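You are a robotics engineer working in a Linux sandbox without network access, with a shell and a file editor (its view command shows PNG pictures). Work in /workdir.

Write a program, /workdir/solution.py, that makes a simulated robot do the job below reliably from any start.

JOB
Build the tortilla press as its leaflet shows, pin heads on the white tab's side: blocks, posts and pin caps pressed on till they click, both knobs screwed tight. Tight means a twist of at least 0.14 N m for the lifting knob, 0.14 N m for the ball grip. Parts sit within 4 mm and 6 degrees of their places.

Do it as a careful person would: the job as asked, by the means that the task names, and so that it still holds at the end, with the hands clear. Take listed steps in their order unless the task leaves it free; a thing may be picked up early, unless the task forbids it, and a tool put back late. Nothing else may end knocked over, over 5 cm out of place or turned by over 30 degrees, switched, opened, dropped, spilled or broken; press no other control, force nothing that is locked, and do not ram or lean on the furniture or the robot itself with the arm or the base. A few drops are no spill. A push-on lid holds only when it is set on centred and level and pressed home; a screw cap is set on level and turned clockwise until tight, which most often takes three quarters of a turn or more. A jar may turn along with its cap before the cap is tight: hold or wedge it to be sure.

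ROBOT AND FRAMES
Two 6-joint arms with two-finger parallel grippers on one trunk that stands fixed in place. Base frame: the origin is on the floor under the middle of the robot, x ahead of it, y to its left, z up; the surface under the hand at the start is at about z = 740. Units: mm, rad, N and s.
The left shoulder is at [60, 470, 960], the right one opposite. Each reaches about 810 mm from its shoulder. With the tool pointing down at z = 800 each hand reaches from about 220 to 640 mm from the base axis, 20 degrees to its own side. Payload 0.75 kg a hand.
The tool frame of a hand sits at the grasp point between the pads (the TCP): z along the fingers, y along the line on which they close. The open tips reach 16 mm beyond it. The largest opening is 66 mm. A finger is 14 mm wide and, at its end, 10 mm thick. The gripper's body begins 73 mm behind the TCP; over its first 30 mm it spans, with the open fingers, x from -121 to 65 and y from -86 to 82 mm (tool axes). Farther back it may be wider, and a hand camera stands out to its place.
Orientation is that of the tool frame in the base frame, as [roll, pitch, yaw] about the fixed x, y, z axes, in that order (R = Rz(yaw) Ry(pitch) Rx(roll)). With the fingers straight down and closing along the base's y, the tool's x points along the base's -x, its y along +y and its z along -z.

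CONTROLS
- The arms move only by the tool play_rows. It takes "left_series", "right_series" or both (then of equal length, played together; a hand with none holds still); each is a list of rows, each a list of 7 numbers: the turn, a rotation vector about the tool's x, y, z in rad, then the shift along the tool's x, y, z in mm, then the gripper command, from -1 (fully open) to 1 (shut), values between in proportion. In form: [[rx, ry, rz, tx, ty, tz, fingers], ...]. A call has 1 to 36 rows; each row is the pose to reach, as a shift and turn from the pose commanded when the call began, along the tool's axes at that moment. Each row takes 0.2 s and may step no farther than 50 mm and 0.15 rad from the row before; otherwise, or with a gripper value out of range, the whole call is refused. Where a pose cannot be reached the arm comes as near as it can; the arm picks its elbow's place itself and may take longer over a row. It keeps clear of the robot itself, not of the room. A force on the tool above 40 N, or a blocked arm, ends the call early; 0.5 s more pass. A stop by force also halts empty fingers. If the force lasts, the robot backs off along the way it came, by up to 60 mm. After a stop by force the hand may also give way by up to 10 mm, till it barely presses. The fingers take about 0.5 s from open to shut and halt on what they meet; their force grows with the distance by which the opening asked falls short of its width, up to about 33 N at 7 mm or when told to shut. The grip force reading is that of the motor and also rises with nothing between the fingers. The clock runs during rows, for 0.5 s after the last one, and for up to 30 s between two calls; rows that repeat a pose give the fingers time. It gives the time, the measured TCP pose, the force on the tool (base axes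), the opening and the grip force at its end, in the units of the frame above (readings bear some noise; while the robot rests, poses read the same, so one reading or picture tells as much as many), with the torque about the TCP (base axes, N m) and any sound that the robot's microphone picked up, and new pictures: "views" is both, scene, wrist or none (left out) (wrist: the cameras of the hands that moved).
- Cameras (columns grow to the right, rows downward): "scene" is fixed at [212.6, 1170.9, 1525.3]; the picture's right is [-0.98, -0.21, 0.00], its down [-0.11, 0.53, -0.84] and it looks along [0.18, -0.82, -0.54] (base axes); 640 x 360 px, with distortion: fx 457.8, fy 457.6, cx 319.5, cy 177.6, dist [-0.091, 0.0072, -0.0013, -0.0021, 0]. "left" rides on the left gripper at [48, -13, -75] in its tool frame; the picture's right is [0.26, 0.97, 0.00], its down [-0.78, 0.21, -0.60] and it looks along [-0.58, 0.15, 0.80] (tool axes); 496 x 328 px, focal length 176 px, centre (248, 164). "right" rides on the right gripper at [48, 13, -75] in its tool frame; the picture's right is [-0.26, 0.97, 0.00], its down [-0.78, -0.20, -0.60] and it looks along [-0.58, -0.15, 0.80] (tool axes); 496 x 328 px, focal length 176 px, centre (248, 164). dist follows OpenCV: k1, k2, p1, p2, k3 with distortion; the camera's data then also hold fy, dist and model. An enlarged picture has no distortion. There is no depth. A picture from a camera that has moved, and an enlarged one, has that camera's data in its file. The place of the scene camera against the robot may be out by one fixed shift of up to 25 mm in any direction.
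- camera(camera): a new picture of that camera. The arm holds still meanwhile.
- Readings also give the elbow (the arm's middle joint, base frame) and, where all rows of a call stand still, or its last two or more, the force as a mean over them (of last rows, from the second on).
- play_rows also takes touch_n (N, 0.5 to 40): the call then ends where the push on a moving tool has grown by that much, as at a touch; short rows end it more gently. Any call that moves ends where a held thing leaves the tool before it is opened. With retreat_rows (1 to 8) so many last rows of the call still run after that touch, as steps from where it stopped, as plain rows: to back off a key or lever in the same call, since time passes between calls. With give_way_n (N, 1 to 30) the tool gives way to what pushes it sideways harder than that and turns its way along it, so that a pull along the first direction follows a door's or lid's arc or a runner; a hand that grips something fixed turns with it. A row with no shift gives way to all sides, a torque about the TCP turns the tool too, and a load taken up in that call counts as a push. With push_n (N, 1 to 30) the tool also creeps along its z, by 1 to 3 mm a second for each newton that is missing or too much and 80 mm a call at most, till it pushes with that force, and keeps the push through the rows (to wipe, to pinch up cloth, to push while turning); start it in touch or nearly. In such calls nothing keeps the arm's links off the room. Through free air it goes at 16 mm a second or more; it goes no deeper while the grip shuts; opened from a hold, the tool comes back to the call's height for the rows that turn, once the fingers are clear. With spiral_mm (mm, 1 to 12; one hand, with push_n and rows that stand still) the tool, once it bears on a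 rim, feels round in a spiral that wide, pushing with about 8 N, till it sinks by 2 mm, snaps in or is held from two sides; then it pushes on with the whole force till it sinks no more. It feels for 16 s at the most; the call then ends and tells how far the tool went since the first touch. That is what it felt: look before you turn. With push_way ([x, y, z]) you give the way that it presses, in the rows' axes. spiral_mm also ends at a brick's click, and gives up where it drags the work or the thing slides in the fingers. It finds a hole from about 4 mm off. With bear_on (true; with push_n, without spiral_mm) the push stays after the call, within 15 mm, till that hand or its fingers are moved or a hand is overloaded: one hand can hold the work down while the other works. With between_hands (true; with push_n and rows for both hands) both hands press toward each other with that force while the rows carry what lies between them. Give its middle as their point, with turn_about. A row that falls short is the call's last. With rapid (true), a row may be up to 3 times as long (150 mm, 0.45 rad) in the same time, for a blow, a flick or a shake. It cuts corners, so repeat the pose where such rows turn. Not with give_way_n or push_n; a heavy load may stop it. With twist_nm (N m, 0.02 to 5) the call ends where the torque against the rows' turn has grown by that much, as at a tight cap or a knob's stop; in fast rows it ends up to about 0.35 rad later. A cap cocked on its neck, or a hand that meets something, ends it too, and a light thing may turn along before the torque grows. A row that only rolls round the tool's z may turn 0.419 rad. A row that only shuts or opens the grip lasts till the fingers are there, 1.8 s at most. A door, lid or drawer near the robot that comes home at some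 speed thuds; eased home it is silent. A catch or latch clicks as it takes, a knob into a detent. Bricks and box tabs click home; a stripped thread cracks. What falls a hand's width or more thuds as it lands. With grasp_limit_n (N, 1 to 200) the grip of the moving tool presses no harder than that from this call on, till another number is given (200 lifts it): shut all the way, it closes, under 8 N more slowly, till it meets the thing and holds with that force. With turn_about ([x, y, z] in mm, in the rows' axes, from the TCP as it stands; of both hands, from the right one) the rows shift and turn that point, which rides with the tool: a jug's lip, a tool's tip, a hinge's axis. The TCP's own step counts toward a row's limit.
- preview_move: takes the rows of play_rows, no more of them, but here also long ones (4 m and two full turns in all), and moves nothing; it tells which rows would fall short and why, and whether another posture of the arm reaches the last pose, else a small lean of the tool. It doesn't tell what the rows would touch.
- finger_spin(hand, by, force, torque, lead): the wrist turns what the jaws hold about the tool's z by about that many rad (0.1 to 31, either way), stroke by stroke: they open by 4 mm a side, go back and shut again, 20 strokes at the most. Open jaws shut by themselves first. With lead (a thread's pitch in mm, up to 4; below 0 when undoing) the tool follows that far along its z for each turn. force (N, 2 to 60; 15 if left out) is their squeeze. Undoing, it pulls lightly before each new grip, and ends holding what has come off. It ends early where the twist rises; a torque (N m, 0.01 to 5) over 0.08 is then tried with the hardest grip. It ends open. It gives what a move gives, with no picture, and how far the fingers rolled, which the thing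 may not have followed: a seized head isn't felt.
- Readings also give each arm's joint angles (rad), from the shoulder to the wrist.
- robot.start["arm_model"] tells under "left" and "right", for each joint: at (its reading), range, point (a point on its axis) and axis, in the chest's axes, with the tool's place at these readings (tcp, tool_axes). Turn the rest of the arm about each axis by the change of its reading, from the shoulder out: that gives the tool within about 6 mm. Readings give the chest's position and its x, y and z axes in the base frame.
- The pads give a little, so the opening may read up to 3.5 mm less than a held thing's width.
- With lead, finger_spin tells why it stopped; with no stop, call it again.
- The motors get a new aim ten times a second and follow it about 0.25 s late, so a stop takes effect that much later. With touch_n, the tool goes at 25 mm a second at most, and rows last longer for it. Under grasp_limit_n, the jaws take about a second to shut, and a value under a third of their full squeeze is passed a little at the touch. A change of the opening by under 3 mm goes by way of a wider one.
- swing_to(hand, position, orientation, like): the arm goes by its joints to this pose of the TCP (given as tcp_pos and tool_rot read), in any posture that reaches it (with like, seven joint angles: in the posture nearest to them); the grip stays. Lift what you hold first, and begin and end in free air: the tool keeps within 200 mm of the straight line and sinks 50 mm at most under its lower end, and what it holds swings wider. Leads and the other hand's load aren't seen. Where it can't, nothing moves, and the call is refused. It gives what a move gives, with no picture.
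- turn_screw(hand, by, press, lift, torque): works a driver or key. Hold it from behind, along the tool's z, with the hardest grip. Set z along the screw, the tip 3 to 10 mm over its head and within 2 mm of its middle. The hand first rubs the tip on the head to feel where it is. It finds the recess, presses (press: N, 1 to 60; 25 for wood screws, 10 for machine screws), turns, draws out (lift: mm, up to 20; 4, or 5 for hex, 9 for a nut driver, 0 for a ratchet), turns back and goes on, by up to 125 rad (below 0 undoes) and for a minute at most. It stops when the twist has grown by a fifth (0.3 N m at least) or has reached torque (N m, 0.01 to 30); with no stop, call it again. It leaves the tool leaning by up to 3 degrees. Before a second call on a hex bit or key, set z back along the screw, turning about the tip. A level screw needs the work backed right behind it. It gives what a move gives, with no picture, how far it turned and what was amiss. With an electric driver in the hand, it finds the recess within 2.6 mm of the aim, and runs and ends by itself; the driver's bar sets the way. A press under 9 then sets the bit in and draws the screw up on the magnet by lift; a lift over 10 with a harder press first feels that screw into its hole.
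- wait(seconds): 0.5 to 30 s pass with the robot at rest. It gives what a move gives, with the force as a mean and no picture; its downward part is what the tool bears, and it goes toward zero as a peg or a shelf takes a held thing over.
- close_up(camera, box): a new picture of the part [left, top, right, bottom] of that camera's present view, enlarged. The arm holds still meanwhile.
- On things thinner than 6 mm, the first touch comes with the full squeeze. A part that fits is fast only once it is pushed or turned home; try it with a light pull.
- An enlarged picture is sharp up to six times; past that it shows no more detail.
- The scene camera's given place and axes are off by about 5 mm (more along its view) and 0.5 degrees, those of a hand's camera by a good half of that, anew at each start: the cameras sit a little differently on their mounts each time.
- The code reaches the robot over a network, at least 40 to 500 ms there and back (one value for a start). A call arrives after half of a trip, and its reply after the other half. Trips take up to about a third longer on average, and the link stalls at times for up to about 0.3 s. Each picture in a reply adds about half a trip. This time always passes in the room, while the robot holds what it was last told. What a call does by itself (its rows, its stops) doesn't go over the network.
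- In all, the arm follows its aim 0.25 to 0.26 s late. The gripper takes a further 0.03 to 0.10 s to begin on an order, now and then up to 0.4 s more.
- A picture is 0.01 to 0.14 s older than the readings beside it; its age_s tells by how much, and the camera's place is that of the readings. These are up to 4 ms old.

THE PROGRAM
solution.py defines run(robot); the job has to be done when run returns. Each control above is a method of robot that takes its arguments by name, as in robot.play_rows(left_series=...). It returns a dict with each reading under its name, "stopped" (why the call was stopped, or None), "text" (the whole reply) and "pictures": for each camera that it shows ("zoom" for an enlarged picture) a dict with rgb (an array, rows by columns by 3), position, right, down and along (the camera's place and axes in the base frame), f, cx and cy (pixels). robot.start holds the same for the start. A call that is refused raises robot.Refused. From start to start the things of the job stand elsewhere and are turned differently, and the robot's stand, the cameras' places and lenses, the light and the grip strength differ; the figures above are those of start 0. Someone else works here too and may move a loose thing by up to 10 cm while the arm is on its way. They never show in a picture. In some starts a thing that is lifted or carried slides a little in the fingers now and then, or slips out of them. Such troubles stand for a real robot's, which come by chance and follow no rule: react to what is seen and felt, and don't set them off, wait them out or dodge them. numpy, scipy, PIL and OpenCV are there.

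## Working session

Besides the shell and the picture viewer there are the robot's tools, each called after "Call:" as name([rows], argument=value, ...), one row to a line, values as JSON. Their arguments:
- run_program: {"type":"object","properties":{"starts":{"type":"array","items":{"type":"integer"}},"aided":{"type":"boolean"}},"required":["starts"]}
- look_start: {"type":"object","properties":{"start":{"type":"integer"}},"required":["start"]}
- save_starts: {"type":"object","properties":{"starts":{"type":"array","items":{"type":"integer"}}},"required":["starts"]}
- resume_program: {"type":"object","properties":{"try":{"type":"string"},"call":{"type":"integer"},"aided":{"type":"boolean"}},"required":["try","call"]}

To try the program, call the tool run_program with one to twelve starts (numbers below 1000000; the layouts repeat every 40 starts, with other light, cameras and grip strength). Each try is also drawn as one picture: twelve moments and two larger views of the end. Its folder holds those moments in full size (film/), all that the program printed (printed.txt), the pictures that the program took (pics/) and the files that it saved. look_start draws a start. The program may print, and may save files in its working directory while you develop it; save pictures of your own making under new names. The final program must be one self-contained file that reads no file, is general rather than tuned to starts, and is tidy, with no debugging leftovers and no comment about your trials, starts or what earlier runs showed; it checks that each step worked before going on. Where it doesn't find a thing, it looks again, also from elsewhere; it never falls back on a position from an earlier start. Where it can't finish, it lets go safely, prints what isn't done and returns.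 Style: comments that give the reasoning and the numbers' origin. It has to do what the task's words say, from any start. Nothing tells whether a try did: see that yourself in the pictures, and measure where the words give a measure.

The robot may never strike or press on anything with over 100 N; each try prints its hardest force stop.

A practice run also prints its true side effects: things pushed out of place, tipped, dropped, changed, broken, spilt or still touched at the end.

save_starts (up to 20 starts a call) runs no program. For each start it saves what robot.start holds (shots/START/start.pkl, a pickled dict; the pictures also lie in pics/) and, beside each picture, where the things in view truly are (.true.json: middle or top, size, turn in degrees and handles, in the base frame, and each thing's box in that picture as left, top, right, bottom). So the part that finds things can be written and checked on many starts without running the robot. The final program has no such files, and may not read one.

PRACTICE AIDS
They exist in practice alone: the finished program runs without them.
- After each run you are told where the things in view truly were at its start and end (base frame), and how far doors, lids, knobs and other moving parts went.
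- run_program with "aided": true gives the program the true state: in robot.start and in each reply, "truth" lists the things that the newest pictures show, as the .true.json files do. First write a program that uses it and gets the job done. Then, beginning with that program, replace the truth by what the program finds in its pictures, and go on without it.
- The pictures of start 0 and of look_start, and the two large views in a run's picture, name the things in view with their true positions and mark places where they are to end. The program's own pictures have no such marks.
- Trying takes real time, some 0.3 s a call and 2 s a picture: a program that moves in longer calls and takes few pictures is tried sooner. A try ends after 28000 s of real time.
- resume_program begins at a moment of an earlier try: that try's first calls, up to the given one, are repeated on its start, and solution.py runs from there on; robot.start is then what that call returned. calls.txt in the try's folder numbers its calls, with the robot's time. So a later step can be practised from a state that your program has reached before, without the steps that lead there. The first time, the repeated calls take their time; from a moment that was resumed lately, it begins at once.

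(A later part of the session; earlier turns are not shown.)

View /workdir/v/m.png

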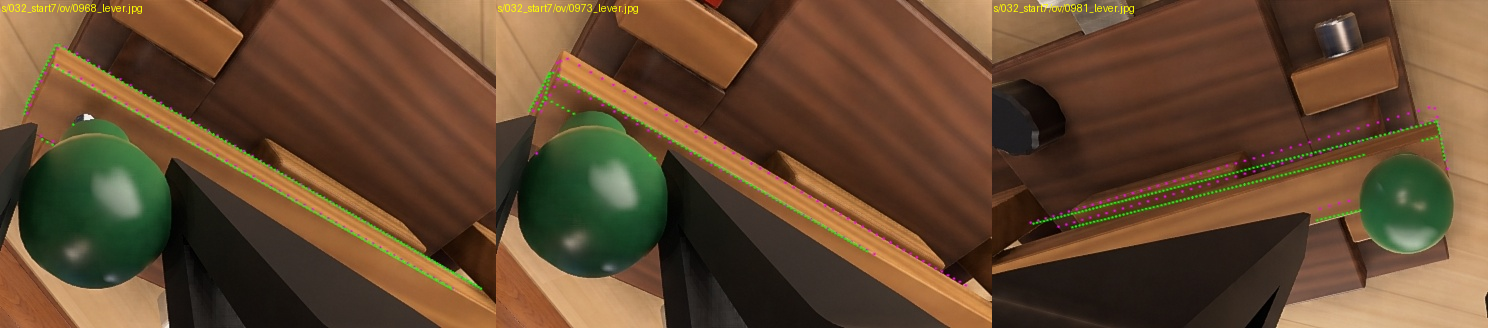

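```bash
cd /workdir; wc -l src/*.py; cat solution.py; ls dev runs | head -80
```

```text
   212 src/a_geom.py
   174 src/b_parts.py
   283 src/c_vision.py
   108 src/d_belief.py
   369 src/e_arm.py
   201 src/f_world.py
   469 src/g_plan.py
   411 src/h_skills.py
   243 src/i_find.py
   449 src/k_job.py
  2919 total
import sys; sys.path.insert(0,'/workdir/dev')
from harness import *
import prog
def run(robot):
    trace_all()
    try: prog.run(Proxy(robot))
    except BaseException: log(traceback.format_exc()); raise
    finally: finish()
dev:
__pycache__
an1.py
an10.py
an11.py
an12.py
an13.py
an14.py
an2.py
an20.py
an21.py
an22.py
an23.py
an3.py
an30.py
an31.py
an32.py
an33.py
an34.py
an35.py
an36.py
an4.py
an40.py
an41.py
an42.py
an5.py
an50.py
an51.py
an52.py
an53.py
an6.py
an7.py
an8.py
an9.py
dbg1.py
dbg2.py
dbg3.py
dry.py
dry2.py
dry3.py
dry4.py
dry5.py
ed.py
ex.py
exp026.py
harness.py
load.py
mock.py
refit.py
shp.py
shp2.py
shp3.py
shp4.py
shp5.py
surv.py
t1.py
t2.py
t3.py
t4.py
vz.py

runs:
002_start1
003_start1
004_start1
005_start1
006_start1
007_start1
007_start2
007_start3
008_start1
008_start2
009_start1
010_start1
011_start1
011_start2
012_start1
012_start2
012_start3
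013_start18
```

```bash
cd /workdir; cat src/k_job.py
```

```text
# ----------------------------------------------------------------------------------------------
# The job, in the leaflet's order
# ----------------------------------------------------------------------------------------------
class Job:
    def __init__(self, robot):
        self.world = World(robot)
        self.hands, self.finder, self.link = Hands(self.world), Finder(self.world), self.world.link
        self.planner, self.base = self.hands.planner, self.finder.base
        # The parts that have clicked home, by their seat; pins that are home and knobs that are tight.
        self.uprights, self.caps, self.fast = {}, {}, set()
        self.surveyed = self.just_slid = self.straight = self.upset = False
        self.lost = []

    def to_do(self):
        """The steps that are not done yet: what each is called, its method and its arguments."""
        steps = [(self.surveyed, "find the parts", self.survey)]
        steps += [(k in self.uprights, f"press {kind} {k % 2 + 1} on", self.upright, k) for k, (kind, _) in enumerate(UPRIGHT_SEATS)]
        steps += [(self.fitted("disc"), "lay the disc in", self.disc),
                  (self.fitted("plate"), "lay the plate on", self.plate),
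                  (self.fitted("long pin") in self.fast, "push the long pin in", self.pin, "plate"),
                  (self.fitted("knob") in self.fast, "screw the lifting knob tight", self.knob, "knob", "plate"),
                  (self.fitted("lever"), "lay the lever between the posts", self.lever),
                  (self.fitted("short pin") in self.fast, "push the short pin in", self.pin, "lever")]
        steps += [(len(self.caps) > k, f"press cap {k + 1} on", self.cap) for k in range(2)]
        steps += [(self.fitted("ball") in self.fast, "screw the ball grip tight", self.knob, "ball", "lever"),
                  (self.straight and not self.clicks_short(), "set plate and lever straight", self.finish)]
        return [step for done, *step in steps if not done]

    def run(self):
        failures = collections.Counter()
        while self.to_do():
            name, step, *arguments = self.to_do()[0]
            if failures[name] >= 8:
                break
            try:
                if self.upset:
                    self.recover()
                elif self.clicks_short():
                    self.press_again()
                else:
                    step(*arguments)
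            except Exception as trouble:
                print(f"{name}: {trouble}")
                failures[name] += 1
                self.upset, lost = True, getattr(trouble, "lost", None)
                self.lost += [lost] * (lost not in (None, *self.lost))
                for arm in self.world.arms:
                    arm.setbacks += [arm.pose] * int(arm.pose[2, 3] < TABLE + 150)

    def stand_clear(self):
        for arm in sorted(self.world.arms, key=lambda arm: arm.pose[2, 3]):
            try:
                self.hands.withdraw(arm)
                if arm.load:
                    self.hands.set_down(arm, self.planner.aside(arm, []))
                self.world.park(arm)
            except Exception as trouble:
                print(f"clearing the {arm.side} hand: {trouble}")

    def survey(self):
        self.finder.survey()
        self.surveyed = True

    # Getting over troubles
    def recover(self):
        """Frees both hands and finds out where everything is now."""
        world, hands = self.world, self.hands
        for arm in world.arms:
            hands.withdraw(arm)
        for arm in world.arms:
            if arm.load:
                hands.see_load(arm)
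                # What isn't where it was may be anywhere within 100 mm.
                hands.set_down(arm, self.planner.aside(arm, [(thing.middle, thing.shape.reach + 100) for thing in self.lost]))
        while self.lost:
            thing = self.lost[0]
            if thing in world.things and not self.pinned(thing) and not self.look_again(thing):
                self.fast.discard(thing)
                self.finder.lose(thing)
            self.lost.pop(0)
        if self.surveyed:
            self.finder.search(fallen=True)
            self.review()
        self.upset = False

    def look_again(self, thing):
        """Whether a thing shows near its old place from some other side. What was dropped may lie
        any way, and is searched for anew."""
        lowest = apply(thing.pose, thing.shape.corners)[:, 2].min()
        for heading in (0, 110, -110) if thing.holder or lowest < TABLE + 5 else ():
            arm = self.world.overlook(thing.middle, 130 + thing.shape.reach, self.world.arms, heading)
            thing.loosen([3, 3, 1], [0.5, 0.5, 3])
            if arm and thing.holder:
                self.hands.see_work(arm, thing.holder, touched=True)
            if arm and self.world.see(arm, thing):
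                return True
            if not thing.holder:
                break
        return False

    def review(self):
        """Looks at the press from above: at how plate and lever lie on it, and whether a pin that has
        no cap yet has crept out."""
        self.mount()
        arm = self.world.overlook(self.base.middle + 30 * Z, 240, self.world.arms)
        if arm is None:
            raise Trouble("no camera gets above the press")
        self.hands.see_work(arm, self.base, touched=True)
        for part in filter(None, map(self.fitted, HINGED)):
            # One that is pinned and doesn't show is taken to be askew.
            for pose in [part.place.value] + [HINGED[part.kind].seat @ swung(part.kind, degrees) for degrees in (0, 3)]:
                lay(part, pose)
                shake(part)
                if self.world.see(arm, part):
                    break
            else:
                if not self.pinned(part):
                    raise Trouble(f"the {part.kind} is not where it was", lost=part)
        for pin in [pin for pin in self.fast if pin.kind in PIN_LENGTH and pin.kind not in self.caps]:
            if self.gap_at_head(arm, pin, np.nan) > 4:
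                self.fast.remove(pin)
        return arm

    def gap_at_head(self, arm, pin, unseen):
        """How far a pin that should be home is from that."""
        seat = PIN_SEATS[pin.kind]
        pin.place.reset(seat @ shift(0, 0.8, -1), spread_of([0.5, 0.3, 4], [0.4, 0.5, 0.1]))
        return -(inv(seat) @ pin.place.value)[2, 3] if self.world.see(arm, pin) else unseen

    def clicks_short(self):
        return self.link.snaps - self.link.pops < len(self.uprights) + len(self.caps)

    def mount(self):
        """Blocks and posts count as pieces of the base and help to find it, unless one may be loose."""
        parts, self.base.shape = list(self.uprights.values()), SHAPES["base"]
        self.world.things = [thing for thing in self.world.things if thing not in parts] + parts * self.clicks_short()
        for part in parts * (not self.clicks_short()):
            self.base.shape = self.base.shape.joined(part.shape, part.place.value)

    def press_again(self):
        """Something has popped loose. The posts come first: a knock has most leverage on them."""
        hands, world = self.hands, self.world
        for k in 2 * sorted(self.uprights, reverse=True):
            part, seat, arm = self.uprights[k], self.uprights[k].place.value, self.review()
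            part.place.reset(seat, spread_of([0.5, 0.5, 3], [2, 6, 2]))
            if not (self.pinned(part) or world.see(arm, part)) and world.in_sight(arm, part) > 120:
                del self.uprights[k]
                part.ride_on(None)
                raise Trouble(f"a {part.kind} has come off", lost=part)
            part.place.reset(seat, 0 * np.eye(6))
            try:
                prod = self.planner.prod(part, part.pose, world.arms)
            except Trouble:
                continue
            past, before = hands.reach(prod, self.base, -Z), self.link.snaps
            # The hand presses with nearly 4 N for each mm.
            for distance in (1, 3.5, 6, 8):
                if self.link.snaps == before and prod.arm.force[2] < 25:
                    prod.arm.glide(past(distance), 20)
            hands.rise(prod.arm)
            if not self.clicks_short():
                break
        else:
            print("something popped, but pressing on the blocks and posts gave no click")
            self.link.pops = self.link.snaps - len(self.uprights) - len(self.caps)
        self.review()

    # The parts
    def loose(self, kind):
        """The parts of a kind that are not on the press yet, the nearest first."""
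        parts = [part for part in self.world.all(kind) if part.root is not self.base]
        return sorted(parts, key=lambda part: np.linalg.norm(part.middle - self.base.middle))

    def fitted(self, kind):
        return next((part for part in self.world.all(kind) if part.root is self.base), None)

    def pinned(self, part):
        """Whether a pin or its thread keeps a part on the press."""
        pin = {"plate": "long pin", "block": "long pin", "lever": "short pin", "post": "short pin"}.get(part.kind)
        return self.fitted(pin) is not None or part.turned > 2 * np.pi

    def bring(self, kind, host, seat):
        part = self.loose(kind)[0]
        return self.hands.fetch(part, host, self.planner.puts(part, host.pose @ seat, 40 * Z))

    def offset(self, kind, point):
        """How far a point of the plate or the lever is from its place."""
        return apply(inv(HINGED[kind].seat) @ self.fitted(kind).place.value, point) - point

    # Steps 2 to 4, and 7
    def upright(self, k):
        hands, base, (kind, seat) = self.hands, self.base, UPRIGHT_SEATS[k]
        arm, seat = self.bring(kind, base, seat)
        fitting, before = Fitting(arm, base, seat, DOWEL), self.link.snaps
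        hands.line_up(fitting)
        try:
            hands.enter(fitting, 6)
            for short in (0, -2, -4, -6, -9):
                if self.link.snaps == before:
                    arm.glide(fitting.tool(short), 20)
        finally:
            if self.link.snaps > before and arm.load:
                self.uprights[k], fitting.part.holder, arm.held, arm.load = fitting.part, base, None, None
                fitting.part.place.reset(seat, 0 * np.eye(6))
                self.mount()
        if k not in self.uprights:
            raise Trouble(f"the {kind} doesn't click home")
        arm.set_fingers(arm.gap + 8)
        hands.rise(arm)

    def disc(self):
        hands, base = self.hands, self.base
        arm, seat = self.bring("disc", base, DISC_SEAT)
        fitting = Fitting(arm, base, seat, 3)
        hands.line_up(fitting)
        arm.close_in(fitting.tool(7), fitting.way, 0.9, fitting.nose, tries=4)
        arm.glide(fitting.tool(-1), 20)
        # The recess is only 1.3 mm wider than the disc: rubbed round in it, the disc drops in.
        hands.rub(fitting, 9 * [-1.5], ring(2.2, 8)[:, :2])
        hands.leave(fitting)
        if np.linalg.norm(fitting.miss()[:2]) > 2.5:
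            fitting.part.ride_on(None)
            raise Trouble("the disc is not in its recess")

    def plate(self):
        hands, base = self.hands, self.base
        arm, seat = self.bring("plate", base, PLATE_SEAT)
        # The plate's back edge is only 4 mm from the blocks, so it comes down farther from them.
        fitting = Fitting(arm, base, seat, 24, HINGED["plate"].hole)
        fitting.aside = np.array([-14.0, 0])
        hands.line_up(fitting, 45)
        fitting.aside = np.array([-1.5, 0])
        hands.enter(fitting, 8, (3, 1.5), sway=2.5)
        hands.lay_down(fitting)

    def lever(self):
        hands, base = self.hands, self.base
        self.straighten("plate", 2.5)
        arm, seat = self.bring("lever", base, LEVER_SEAT)
        fitting = Fitting(arm, base, seat, 25, HINGED["lever"].hole)
        hands.line_up(fitting)
        hands.enter(fitting, 10, (3, 1))
        hands.lay_down(fitting)

    def straighten(self, kind, across, along=np.inf):
        """Brings the tail of the plate or the lever within so many mm of its place across the press,
        and its hole along the press. Fingers that are far from the hole set it straightest."""
        part, (_, hole, tail, _) = self.fitted(kind), HINGED[kind]
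        for _ in range(3):
            off = self.offset(kind, hole)[0]
            if abs(off) < along and abs(self.offset(kind, tail)[1]) < across:
                return
            take = cheapest(Hold(take.cost - take.grip.cost / 2 + 200 / abs(take.grip.pose[0, 3] - hole[0]), take.arm, take.grip)
                            for take in self.planner.takes(part))
            if take.arm is None:
                raise Trouble(f"no hand can take hold of the {kind}")
            self.hands.centre(part, take, -off * (abs(off) > along / 2))

    # Steps 5 and 8
    def pin(self, hinged):
        kind = HINGED[hinged].pin
        if not self.fitted(kind):
            # The pin's tip is chamfered by 1.3 mm and has 0.85 mm of play in each hole.
            self.straighten(hinged, 5, 1.6)
            self.thread(self.loose(kind)[0], self.offset(hinged, HINGED[hinged].hole)[0])
        if not self.clicks_short():
            self.push_home(self.fitted(kind))
            self.review()
            self.fast.add(self.fitted(kind))

    def thread(self, pin, offset):
        """Leads a pin through its three holes. Once its tip is in the last, a held pin binds, so it
        is let go 18 mm short of home. offset is how far the middle hole lies off along x."""
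        hands, base, home, length, stop = self.hands, self.base, PIN_SEATS[pin.kind], PIN_LENGTH[pin.kind], 18
        puts = self.planner.puts(pin, base.pose @ home @ shift(z=-stop), (stop - length - 8) * base.pose[:3, 1])
        arm, seat = hands.fetch(pin, base, puts)
        fitting = Fitting(arm, base, seat @ shift(z=stop), length, (0, 0, length), Z)
        hands.line_up(fitting)
        hands.enter(fitting, 8, (2, 2))
        aside, wiggles = fitting.aside, list(ring(1.8, 7, 0, 14 * np.pi / 3)[:, :2])
        middle, short = np.clip(offset, -0.8, 0.8) * seat[0, :2], fitting.short()

        def leave():
            pin.holder = base
            pin.place.reset(home @ shift(0, 0.8, -short), spread_of([0.5, 0.3, 2], [0.4, 0.5, 0.1]))

        try:
            while short > stop + 3 and not self.clicks_short():
                arm.glide(fitting.tool(max(short - 11, stop)), 20)
                hands.see_work(arm, base, touched=True)
                before, short = short, fitting.short()
                fitting.aside = (aside + middle) * short / length
                if short > max(before - 5, stop + 3) and not self.clicks_short():
                    if not wiggles:
                        raise Trouble(f"the {pin.kind} sticks")
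                    fitting.aside = fitting.aside + wiggles.pop()
                    arm.glide(fitting.tool(short + 4), 20)
                    short = fitting.short()
        except Trouble:
            # A pin that slips from the fingers now stays in its holes.
            if not arm.held:
                leave()
            raise
        if short > length - 24:
            raise Trouble(f"the {pin.kind} has knocked something loose")
        hands.let_go(arm, base, 6)
        leave()
        hands.rise(arm)

    def push_home(self, pin):
        hands, base, seat = self.hands, self.base, PIN_SEATS[pin.kind]
        for _ in range(4):
            short = -(inv(seat) @ pin.place.value)[2, 3]
            prod = self.planner.prod(pin, base.pose @ seat, self.world.arms)
            prod.pose = prod.pose @ shift(z=-short)
            arm, past = prod.arm, hands.reach(prod, base, Y)
            arm.glide(past(short + 1.5), 20)
            arm.glide(past(short - 12))
            pin.place.value = seat
            hands.rise(arm, 40)
            arm.opening = 50.0
            hands.rise(arm, 20)
            hands.see_work(arm, base, touched=True)
            if self.gap_at_head(arm, pin, np.inf) < 2.5:
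                return
        raise Trouble(f"the {pin.kind} doesn't go home")

    # Steps 6 and 10
    def knob(self, kind, hinged):
        hands, host, seat, height = self.hands, self.fitted(hinged), shift(*STUDS[kind]), PITCH * THREADS[kind]
        if not self.fitted(kind):
            if kind == "knob":
                # Askew, the plate would leave the fingers no room beside the posts.
                self.straighten(hinged, 3.5)
            elif self.slide_press([Crowning(self.planner, self.loose(kind)[0])]):
                return
            arm, turned = self.bring(kind, host, seat)
            fitting = Fitting(arm, host, turned, STUD)
            hands.line_up(fitting)
            hands.enter(fitting, 6)
            # It stays on only if it bears on the thread's start when it is let go.
            for past in (1.5, 2.5, 3.5):
                arm.glide(fitting.tool(height - past), 20)
                if fitting.short() > height - past + 1.2 and arm.force[2] > 5:
                    break
            hands.let_go(arm, host, 9)
            fitting.part.turned = 0.0
            hands.rise(arm)
            shake(host)
        part = self.fitted(kind)
        part.place.reset(seat @ shift(z=max(height - PITCH * part.turned / (2 * np.pi), 0)), spread_of([0.3, 0.3, 1.5], 0.1))
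        try:
            arm = hands.screw(part)
        finally:
            shake(host)
        part.place.reset(seat @ shift(z=1), spread_of([0.3, 0.3, 2.5], 0.1))
        hands.rise(arm)
        hands.see_work(arm, host, touched=True)
        hands.spot(arm, part)
        if part.place.value[2, 3] > seat[2, 3] + 3:
            raise Trouble(f"the {kind} is stiff but not down")
        self.fast.add(part)
        self.review()

    # Step 9
    def slide_press(self, tasks):
        """Slides the press to where the hands can do the first of these tasks, and tells whether it did.
        That shakes its parts, so the step begins anew; then it is tried as the press stands."""
        plan, self.just_slid = None if self.just_slid else self.planner.slide(self.base, tasks), False
        if plan is None:
            return False
        prods, way, hemmed_in = plan
        rims = np.vstack([apply(pose, PRESS_RIM[:, :3]) for pose in way])
        fingers_on_way = [(hand(0), pose @ prod.grip.pose) for pose in way for prod in prods]
        for part in self.loose("ball") + self.loose("cap"):
            room = min(self.world.distances([part])(rims).min(), gap_between(part.shape, part.pose, fingers_on_way, 15))
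            if part in hemmed_in or room < 15 and not part.holder:
                self.hands.move_aside(part, [(pose[:3, 3], 185) for pose in way[::4]])
        for prod in prods:
            prod.pose = self.base.pose
        self.hands.slide(self.base, prods, way)
        self.review()
        self.just_slid = True
        return True

    def cap(self):
        hands, base, cap = self.hands, self.base, self.loose("cap")[0]
        # Askew, they would leave the fingers no room beside the long pin's end.
        self.straighten("plate", 3.5)
        self.straighten("lever", 4.5)
        # The pin that lies best between the arms comes first.
        pins = sorted((self.fitted(kind) for kind in PIN_LENGTH if kind not in self.caps), key=lambda pin: abs(pin.middle[1]))
        tasks = [Capping(self.planner, pin, part) for pin, part in zip(pins, self.loose("cap"))]
        if self.slide_press(tasks + [Crowning(self.planner, ball) for ball in self.loose("ball")]):
            return
        pin, kind, before = pins[0], pins[0].kind, self.link.snaps
        arm, seat = hands.fetch(cap, base, tasks[0].puts(base.pose))
        # The pin lies 0.8 mm under the holes' middle, and the cap goes 9 mm onto it.
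        fitting = Fitting(arm, base, moved(seat, -0.8 * Z), 9)
        hands.line_up(fitting)
        prod = self.planner.prod(pin, base.pose @ PIN_SEATS[kind], [self.world.other(arm)], [(hand(21), fitting.tool(0))])
        backer, past = prod.arm, hands.reach(prod, base, Y, alone=False)
        try:
            backer.glide(past(0.5), 20)
            hands.enter(fitting, 5, (1.6, 1.6))
            # Both hands lean on the pin harder and harder. Till it clicks, the cap stands 4 mm farther
            # out; the hands share that, so that neither cap nor head bears on the wood.
            ahead = -1.0
            for force in (4, 7, 10, 13, 16, 19, 22, 25, 28):
                if self.link.snaps > before:
                    break
                self.link.play({arm: arm.leaning(fitting.tool(1), force * fitting.way),
                                backer: backer.leaning(past(ahead), -force * fitting.way, yielding=True)})
                ahead += np.clip(2.5 - fitting.short(), 0, 2)
            self.link.play({each: each.leaning(each.pose, 0 * X, yielding=True) for each in (arm, backer)})
        finally:
            if self.link.snaps > before:
                self.caps[kind] = cap
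                cap.holder, arm.held, arm.load = base, None, None
                cap.place.reset(fitting.seat, spread_of(0.7, 0.5))
                arm.set_fingers(arm.gap + 6)
            backer.glide(past(-14))
            hands.rise(backer)
        if kind not in self.caps:
            raise Trouble(f"the cap doesn't click onto the {kind}")
        hands.rise(arm)

    def finish(self):
        """Plate and lever can swing by some degrees on their pins. The lever lies on the plate, so
        it is set straight last."""
        for kind in HINGED:
            self.review()
            self.straighten(kind, 2.5)
        self.review()
        for kind in HINGED:
            if abs(self.offset(kind, HINGED[kind].tail)[1]) > 3.5:
                raise Trouble(f"the {kind} doesn't stay straight")
        self.straight = True


def run(robot):
    job = Job(robot)
    try:
        job.run()
    finally:
        job.stand_clear()
    if job.link.cracked:
        print("Something cracked on the way.")
    print("Not done: " + "; ".join(name for name, *_ in job.to_do()) if job.to_do() else "The tortilla press is built.")
```

```bash
cd /workdir; cat src/h_skills.py
```

```text
# ----------------------------------------------------------------------------------------------
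# Handling the parts
# ----------------------------------------------------------------------------------------------
TWIST = 0.26     # 0.14 N m is asked for; the reading includes up to 0.07 N m of the wrist's friction
SQUEEZE = 7.0    # in N, on the press while it is slid


class Fitting:
    """A held part on its way into a seat on a host. It meets the host lead_in mm before it is home,
    with its nose (a point of its own). inward is the way in, in the seat's axes."""

    def __init__(self, arm, host, seat, lead_in, nose=(0, 0, 0), inward=-Z):
        self.arm, self.part, self.host, self.seat = arm, arm.held, host, seat
        self.lead_in, self.own_nose, self.inward, self.aside = lead_in, np.array(nose, float), inward, np.zeros(2)
        arm.fitting = self

    @property
    def way(self):
        return (self.host.pose @ self.seat)[:3, :3] @ self.inward

    @property
    def nose(self):
        return apply(self.part.place.value, self.own_nose)

    def tool(self, short):
        return self.host.pose @ self.seat @ shift(*(np.r_[self.aside, 0] - short * self.inward)) @ inv(self.part.place.value)

    def miss(self):
        return apply(inv(self.host.pose @ self.seat) @ self.part.pose, self.own_nose) - self.own_nose

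    def short(self):
        return -self.miss() @ self.inward


def lay(part, pose):
    """The plate, the lever or the disc lies level in its seat, within some mm of a pose on the press."""
    seat = HINGED[part.kind].seat if part.kind in HINGED else DISC_SEAT
    off = inv(seat) @ pose
    part.place.reset(seat @ frame(rot(yaw_of(off) * Z), (*off[:2, 3], 0)), spread_of([2, 2, 0.2], [0.1, 0.1, 1.5]))


def shake(part):
    """The plate or the lever may have swung round its hole."""
    part.place.loosen(carried(spread_of([1, 0.7, 0], [0, 0, 2.5]), shift(*-HINGED[part.kind].hole)))


class Hands:
    def __init__(self, world):
        self.world, self.planner = world, Planner(world)

    def go(self, arm, goal, alone=True):
        if alone:
            self.world.park(self.world.other(arm))
        self.world.travel(arm, goal)

    def rise(self, arm, height=50):
        arm.glide(arm.raised(arm.pose, arm.pose[2, 3] + height))

    def spot(self, arm, part):
        for shifts, degrees in ((0, 0), (3, 3)):
            part.loosen([shifts, shifts, 0], [0, 0, degrees])
            if self.world.see(arm, part):
                return
        raise Trouble(f"the {part.kind} is not where it was", lost=part)

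    # Taking and leaving
    def come_down(self, arm, guide, tool, opening, width):
        """Brings the open fingers down round something of a width. The tool's pose is given in the
        frame of a thing that the camera goes by."""
        def above(lift):
            return moved(guide.pose @ tool, lift * Z)

        look = self.see_work if guide.kind == "base" else self.spot
        arm.opening = opening
        self.go(arm, above(55))
        if guide.holder:
            self.see_work(arm, guide.holder)
        look(arm, guide)
        # The fingertips wait above all that they might brush while the hand is lined up.
        narrow, obstacles = hand(round(max(width - 12, 0))), self.world.obstacles()
        clear = next((lift for lift in range(15, 55, 4) if gap_between(narrow, above(lift), obstacles, 5) >= 5), 55)
        arm.close_in(above(clear), -Z, 3.0)
        look(arm, guide)
        arm.close_in(above(clear), -Z, 1.2)
        arm.glide(above(0))

    def straddle(self, part, take):
        """Gives the tool's pose in the part's frame."""
        hold = inv(part.pose) @ take.pose @ take.grip.pose
        self.come_down(take.arm, part, hold, take.grip.opening, take.grip.width)
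        return hold

    def grasp(self, part, take):
        """Shuts the fingers on a part where it stands."""
        arm, grip, hold = take.arm, take.grip, self.straddle(part, take)
        arm.set_fingers(0, grasp_limit_n=200)
        if not -4.5 < arm.gap - grip.width < 2:
            raise Trouble(f"the fingers missed the {part.kind}", lost=part)
        arm.held, arm.hold, arm.taken_from = part, hold @ inv(grip.pose) @ grip.square.pose, part.holder
        part.ride_on(arm)
        if grip is not grip.square:
            part.place.reset(inv(arm.hold), carried(spread_of(2, 2), inv(arm.hold @ shift(z=PINCH))))
        # The pads centre the part and square it to their faces.
        at_pads = arm.hold @ shift(z=PINCH)
        part.place.loosen(carried(spread_of([0.7, 3, 0.5], [5, 2, 8]), inv(at_pads)))
        pose, rates = part.place.value @ at_pads, carry(at_pads) @ part.place.rates
        self.world.belief.observe(rates[[1, 3, 5]], own_difference(pose, shift(z=PINCH))[[1, 3, 5]], [0.3, 0.8 * DEG, 0.8 * DEG])

    def pick(self, part, take):
        self.grasp(part, take)
        take.arm.load = part
        self.rise(take.arm, 30)
        self.check_load(take.arm)

    def see_load(self, arm):
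        """Parts slide along the pads and swing between them, now and then by much."""
        world, part, pads = self.world, arm.held, shift(z=PINCH)

        def slack(shifts, degrees):
            spread = carried(spread_of([shifts, 0.1, shifts], [0.2, degrees, 0.2]), inv(pads) @ part.place.value)
            # The lever is carried level, so it doesn't slide lengthwise, and its ends hardly show.
            scale = np.r_[0.1 if part.kind == "lever" else 1, np.ones(5)]
            return spread * np.outer(scale, scale)

        for shifts, degrees in ((0.5, 1.5), (4, 10)):
            part.place.loosen(slack(shifts, degrees))
            if world.see(arm, part):
                return True
        down = -arm.pose[2, :3] * [1, 0, 1]
        places = [shift(*drop * down) @ pads @ turn(degrees * DEG * Y) @ inv(pads) @ inv(arm.hold)
                  for drop in (0, 10, 22) for degrees in (0, 25, -25, 55, -55, 85, -85)]
        picture = arm.shoot(np.vstack([apply(arm.pose @ place, part.shape.corners) for place in places]), 5)
        guesses = [(arm.pose @ place, slack(4, 10) + spread_of(0.5, 0.3)) for place in places]
        _, fit = world.best_of(arm, part, part.shape, picture, guesses)
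        if fit.support < least_support(part.kind):
            return False
        part.place.reset(arm.mount.value @ fit.pose, spread_of(1, 2))
        return world.see(arm, part)

    def check_load(self, arm):
        if not self.see_load(arm):
            raise Trouble(f"the {arm.held.kind} can't be seen in the fingers")
        slip = own_difference(shift(z=PINCH), arm.held.place.value @ arm.hold @ shift(z=PINCH))
        if np.linalg.norm(slip[:3]) > 9 or abs(slip[4]) > 15 * DEG:
            raise Trouble(f"the {arm.held.kind} has slid in the fingers")

    def let_go(self, arm, holder=None, room=8):
        arm.held.ride_on(holder)
        arm.held = arm.load = None
        arm.set_fingers(arm.gap + room)

    def fetch(self, part, host, puts):
        """Gets a part into a hand that can do one of these puts. Gives the hand, and the seat on
        the host as the part is turned."""
        seats = [inv(host.pose) @ put.pose for put in puts]
        for stops in range(6):
            cost, take, put, direct = self.planner.plan(part, puts, RELAY * (1 + stops))
            if np.isinf(cost):
                raise Trouble(f"no hand can take the {part.kind} to its place")
            alike = inv(take.pose) @ part.pose
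            self.pick(part, take)
            if direct:
                return take.arm, seats[puts.index(put)] @ alike
            self.set_down(take.arm, put.pose @ alike)
        raise Trouble(f"the {part.kind} didn't get to the right hand")

    def set_down(self, arm, goal):
        part, planned = arm.load, arm.load.place.value

        def tool(above):
            return moved(goal, above * Z) @ inv(part.place.value)

        self.go(arm, tool(25))
        self.see_load(arm)
        if np.linalg.norm(own_difference(inv(planned), inv(part.place.value)) * [1, 1, 1, 40, 40, 40]) > 10:
            raise Trouble(f"the {part.kind} has slid in the fingers")
        arm.close_in(tool(8), -Z, 3.0)
        arm.glide(tool(-1), 25)
        self.let_go(arm, room=12)
        self.rise(arm, 55)
        part.place.reset(moved(goal, (part.pose - goal)[:3, 3] * [1, 1, 0]), 0 * np.eye(6))
        part.loosen([4, 4, 1], [1, 1, 4])
        self.spot(arm, part)

    def move_aside(self, part, shun):
        take = cheapest(self.planner.takes(part))
        if take.arm is None:
            raise Trouble(f"no hand can take the {part.kind} out of the way")
        self.pick(part, take)
        self.set_down(take.arm, self.planner.aside(take.arm, shun))

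    def withdraw(self, arm):
        """After some trouble: takes a load back out of its seat, lets go of anything else, and rises."""
        fitting = arm.fitting
        if arm.load:
            if fitting and fitting.part is arm.load and np.linalg.norm(fitting.miss()) < fitting.lead_in + 10:
                arm.glide(moved(arm.pose, min(fitting.short() - fitting.lead_in - 10, 0) * fitting.way), 30)
        elif arm.held:
            self.let_go(arm, arm.taken_from)
        elif arm.opening < arm.gap - EMPTY:
            arm.set_fingers(arm.gap + 8)
        arm.fitting = None
        if arm.pose[2, 3] < TABLE + 150:
            self.rise(arm, 25 if arm.load else 60)

    # Fitting
    def see_work(self, arm, host, touched=False):
        """The press slides under 3 N, so after a touch it may stand anywhere near its old place."""
        if host.holder:
            self.see_work(arm, host.holder, touched)
        for shifts, degrees in ((1.5, 0.7) if touched else (0, 0), (5, 2.5), (12, 6))[:2 if host.holder else 3]:
            host.loosen([shifts, shifts, 0], [0, 0, degrees])
            # The load may hide nearly all of it.
            if self.world.see(arm, host) or self.world.in_sight(arm, host) < 100:
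                return
        raise Trouble(f"the {host.kind} is not where it was", lost=host)

    def look_at(self, fitting, touched=False):
        self.see_work(fitting.arm, fitting.host, touched)
        self.check_load(fitting.arm)

    def line_up(self, fitting, above=25):
        """Carries the load to the mouth of its seat, looking at both on the way."""
        self.go(fitting.arm, moved(fitting.tool(fitting.lead_in + 8), above * Z))
        self.look_at(fitting)
        fitting.arm.close_in(fitting.tool(fitting.lead_in + 8), fitting.way, 2.5)
        self.look_at(fitting)

    def rub(self, fitting, shorts, sways):
        """Moves the load through some depths, swayed to the sides, so that it drops off a rim."""
        aside, path = fitting.aside, []
        for short, sway in zip(shorts, sways):
            fitting.aside = aside + sway
            path.append(fitting.arm.solve(fitting.tool(short)))
        fitting.aside = aside
        fitting.arm.follow(path + 2 * [fitting.arm.solve(fitting.tool(shorts[-1]))])

    def enter(self, fitting, depth, play=(1.2, 1.2), sway=0.0):
        """Tries the mouth till the load goes some mm in. It fits within play mm to either side of
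        a place that is known to about 1 mm. Each miss makes the places round it less likely."""
        arm, start = fitting.arm, fitting.aside
        places = np.array(list(itertools.product(np.arange(-3.5, 3.6, 0.5), repeat=2)))

        def fits(place):
            return np.exp(-0.5 * (((places - place) / play) ** 2).sum(1))

        def inside():
            return fitting.short() < fitting.lead_in - depth / 2

        odds = 1 / (1 + (places ** 2).sum(1) / 3) ** 2.5
        for _ in range(12):
            fitting.aside = start + max(places, key=lambda place: odds @ fits(place))
            arm.close_in(fitting.tool(fitting.lead_in + 3), fitting.way, 0.9, fitting.nose, tries=4)
            if sway:
                self.rub(fitting, fitting.lead_in + np.linspace(1, 1 - depth, 17), ring(sway, 16, 0, 4 * np.pi)[:, :2] * [0, 1])
            for more in (0, 1):
                arm.glide(fitting.tool(fitting.lead_in - depth - more), 20)
                if inside():
                    break
            tried = fitting.miss()[:2] - start
            self.see_work(arm, fitting.host, touched=True)
            # A pin is best seen while its tip is free.
            if fitting.part.kind not in PIN_LENGTH:
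                self.check_load(arm)
            if inside():
                fitting.aside = (fitting.aside + start + tried) / 2
                return
            odds *= 1 - 0.85 * fits(tried)
            arm.glide(fitting.tool(fitting.lead_in + 5))
            self.look_at(fitting)
        raise Trouble(f"the {fitting.part.kind} doesn't go in")

    def lay_down(self, fitting):
        """Lowers the plate or the lever into its seat, and inches its hole into line with the others."""
        arm, fitting.aside = fitting.arm, np.zeros(2)
        arm.glide(fitting.tool(-1.5), 20)
        for _ in range(2):
            self.see_work(arm, fitting.host, touched=True)
            off = fitting.miss()[0]
            if abs(off) < 0.9:
                break
            arm.creep(fitting.tool(-1.5), -np.sign(off) * (fitting.host.pose @ fitting.seat)[:3, 0], fitting.nose)
        self.leave(fitting)

    def leave(self, fitting):
        self.let_go(fitting.arm, fitting.host)
        self.inspect(fitting.arm, fitting.part, fitting.part.place.value)

    def inspect(self, arm, part, pose):
        """Looks from above, past the open fingers, at a part that was left in a pose on the press."""
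        lay(part, pose)
        self.rise(arm)
        arm.opening = OPEN
        self.rise(arm)
        self.see_work(arm, part.holder, touched=True)
        self.spot(arm, part)

    def centre(self, part, take, slide):
        """Brings the fingers down where they would hold the plate or the lever if it lay straight.
        Shut lightly, they swing it there. Then they slide it along the press by so many mm."""
        arm, grip, base, seat = take.arm, take.grip, part.holder, HINGED[part.kind].seat
        along, across, _ = apply(inv(seat) @ part.place.value, grip.pose[:3, 3]) - grip.pose[:3, 3]
        self.come_down(arm, base, seat @ shift(along) @ grip.pose, min(grip.opening + 2 * abs(across), OPEN), grip.width)
        arm.set_fingers(0, grasp_limit_n=12)
        if abs(arm.gap - grip.width) > 4:
            raise Trouble(f"the fingers missed the {part.kind}", lost=part)
        if slide:
            arm.creep(moved(arm.pose, slide * base.pose[:3, 0]), np.sign(slide) * base.pose[:3, 0])
        arm.set_fingers(arm.gap + 10, grasp_limit_n=200)
        self.inspect(arm, part, seat @ shift(along + slide))

    def reach(self, prod, host, way, alone=True):
        """Brings the shut fingers to 11 mm before the place where a prod bears on a part of the
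        host. Gives the poses of the tool for so many mm past that touch."""
        arm, tool = prod.arm, inv(host.pose) @ prod.pose @ prod.grip.pose

        def past(distance):
            return host.pose @ moved(tool, distance * way)

        arm.opening = 0.0
        self.go(arm, moved(past(-12), 30 * Z), alone)
        self.see_work(arm, host)
        arm.close_in(past(-12), host.pose[:3, :3] @ way, 3.0)
        self.see_work(arm, host)
        arm.close_in(past(-11), host.pose[:3, :3] @ way, 1.5)
        return past

    def slide(self, base, prods, way):
        """Takes the press through some poses on the table, squeezed by its ends between both hands.
        It slides under about 6 N."""
        arms, tools = [prod.arm for prod in prods], [prod.grip.pose for prod in prods]
        inwards = [-np.sign(tool[0, 3]) * X for tool in tools]
        for prod, inward in zip(prods, inwards):
            self.reach(prod, base, inward, alone=prod is prods[0])

        def play(poses, pasts, forces):
            """Each hand leans towards the other, so that the squeeze doesn't turn the press."""
            moves = {}
            for arm, tool, other, inward in zip(arms, tools, tools[::-1], inwards):
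                path = [arm.solve(pose @ moved(tool, past * inward)) for pose, past in zip(poses, pasts)]
                towards = unit((other - tool)[:3, 3] * [1, 1, 0])
                moves[arm] = arm.commands(path, [force * pose[:3, :3] @ towards for pose, force in zip(poses, forces)])
            self.world.link.play(moves)

        # Steps of 5 mm, at the hands too.
        poses = [base.pose]
        for goal in way[[12, -1]]:
            step = difference(poses[-1], goal)
            count = int((np.linalg.norm(step[:3]) + 130 * abs(step[5])) / 5) + 1
            poses += [between(poses[-1], goal, (k + 1) / count) for k in range(count)]
        try:
            play(10 * poses[:1], (-8, -6, -4, -3, -2, -1, 0, 0, 0, 0), 6 * (0,) + (2, 4, SQUEEZE, SQUEEZE))
            # The faces are where the hands have met them.
            tools = [moved(tool, inward * ((inv(base.pose) @ arm.pose - tool)[:3, 3] @ inward))
                     for arm, tool, inward in zip(arms, tools, inwards)]
            for k in range(1, len(poses), 36):
                play(poses[k:k + 36], 36 * [0], 36 * [SQUEEZE])
        finally:
            own, there = (np.array([pose[:3, 3] for pose in pair]) for pair in (tools, [arm.pose for arm in arms]))
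            R = rot((np.arctan2(*(own[1] - own[0])[:2]) - np.arctan2(*(there[1] - there[0])[:2])) * Z)
            base.place.value = frame(R, np.r_[(there.mean(0) - R @ own.mean(0))[:2], base.pose[2, 3]])
            base.loosen([4, 4, 0], [0, 0, 2])
            tools = [inv(base.pose) @ arm.pose for arm in arms]
            play(7 * [base.pose], (0, 0, 0, -3, -7, -11, -12), (4, 2, 0, 0, 0, 0, 0))
        for arm in arms:
            self.rise(arm, 90)

    def screw(self, part):
        """Turns a knob that stands on its stud clockwise till it is tight, stroke by stroke. Most of
        the way it runs under a light grip. But pads that go on round a knob that is down roll it out
        sideways, hard enough to tear the posts off. So the last radian goes in small steps."""
        take, half = self.planner.stroke(part)
        arm, width, thread = take.arm, take.grip.width, 2 * np.pi * THREADS[part.kind]
        hold = self.straddle(part, take)
        axis, middle, first = (part.pose @ hold)[:3, 3], arm.command, min(part.turned, thread)

        def roll(opening, squeeze, angle, step):
            """The first row lasts till the fingers are there."""
            arm.opening, start = opening, own_difference(middle, arm.command)[5]
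            angles = np.linspace(start, angle, int(abs(angle - start) / step) + 2)
            arm.play([middle @ turn(a * Z) for a in (start, *angles, angle)], grasp_limit_n=squeeze)
            if not opening and abs(arm.gap - width) > 4:
                raise Trouble(f"the fingers missed the {part.kind}", lost=part)

        def tighten():
            """One stroke with the hardest grip. The twist rises by 0.1 N m in 0.15 rad once the knob is down."""
            angle, twists = -half, [0.0]
            while angle < half:
                step = 0.03 if twists[-1] > 0.11 else 0.07
                angle, part.turned = angle + step, part.turned + step
                roll(0.0, 200, angle, 0.1)
                twists.append(arm.twist)
                # Where the pads slip before that much, a long pull at nearly as much will do.
                if sum(twists[-2:]) / 2 >= TWIST or len(twists) > 12 and min(twists[-12:]) >= TWIST - 0.05:
                    return True
            return False

        while part.turned < 2 * thread:
            # The hand sinks with the knob, and is drawn back to the axis that friction takes it from.
            sunk = (min(part.turned, thread) - first) * PITCH / (2 * np.pi)
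            roll(width + 9, 200, -half, 0.4)
            middle = moved(middle, np.clip(0.5 * (axis - sunk * Z - arm.pose[:3, 3]), -1.5, 1.5))
            stroke = min(2 * half, thread - 0.9 - part.turned)
            if stroke > 0.1:
                part.turned += stroke
                roll(0.0, 240 / width, stroke - half, 0.28)
            elif tighten():
                arm.set_fingers(width + 9)
                return arm
        part.turned = thread
        raise Trouble(f"the {part.kind} doesn't get tight")
```

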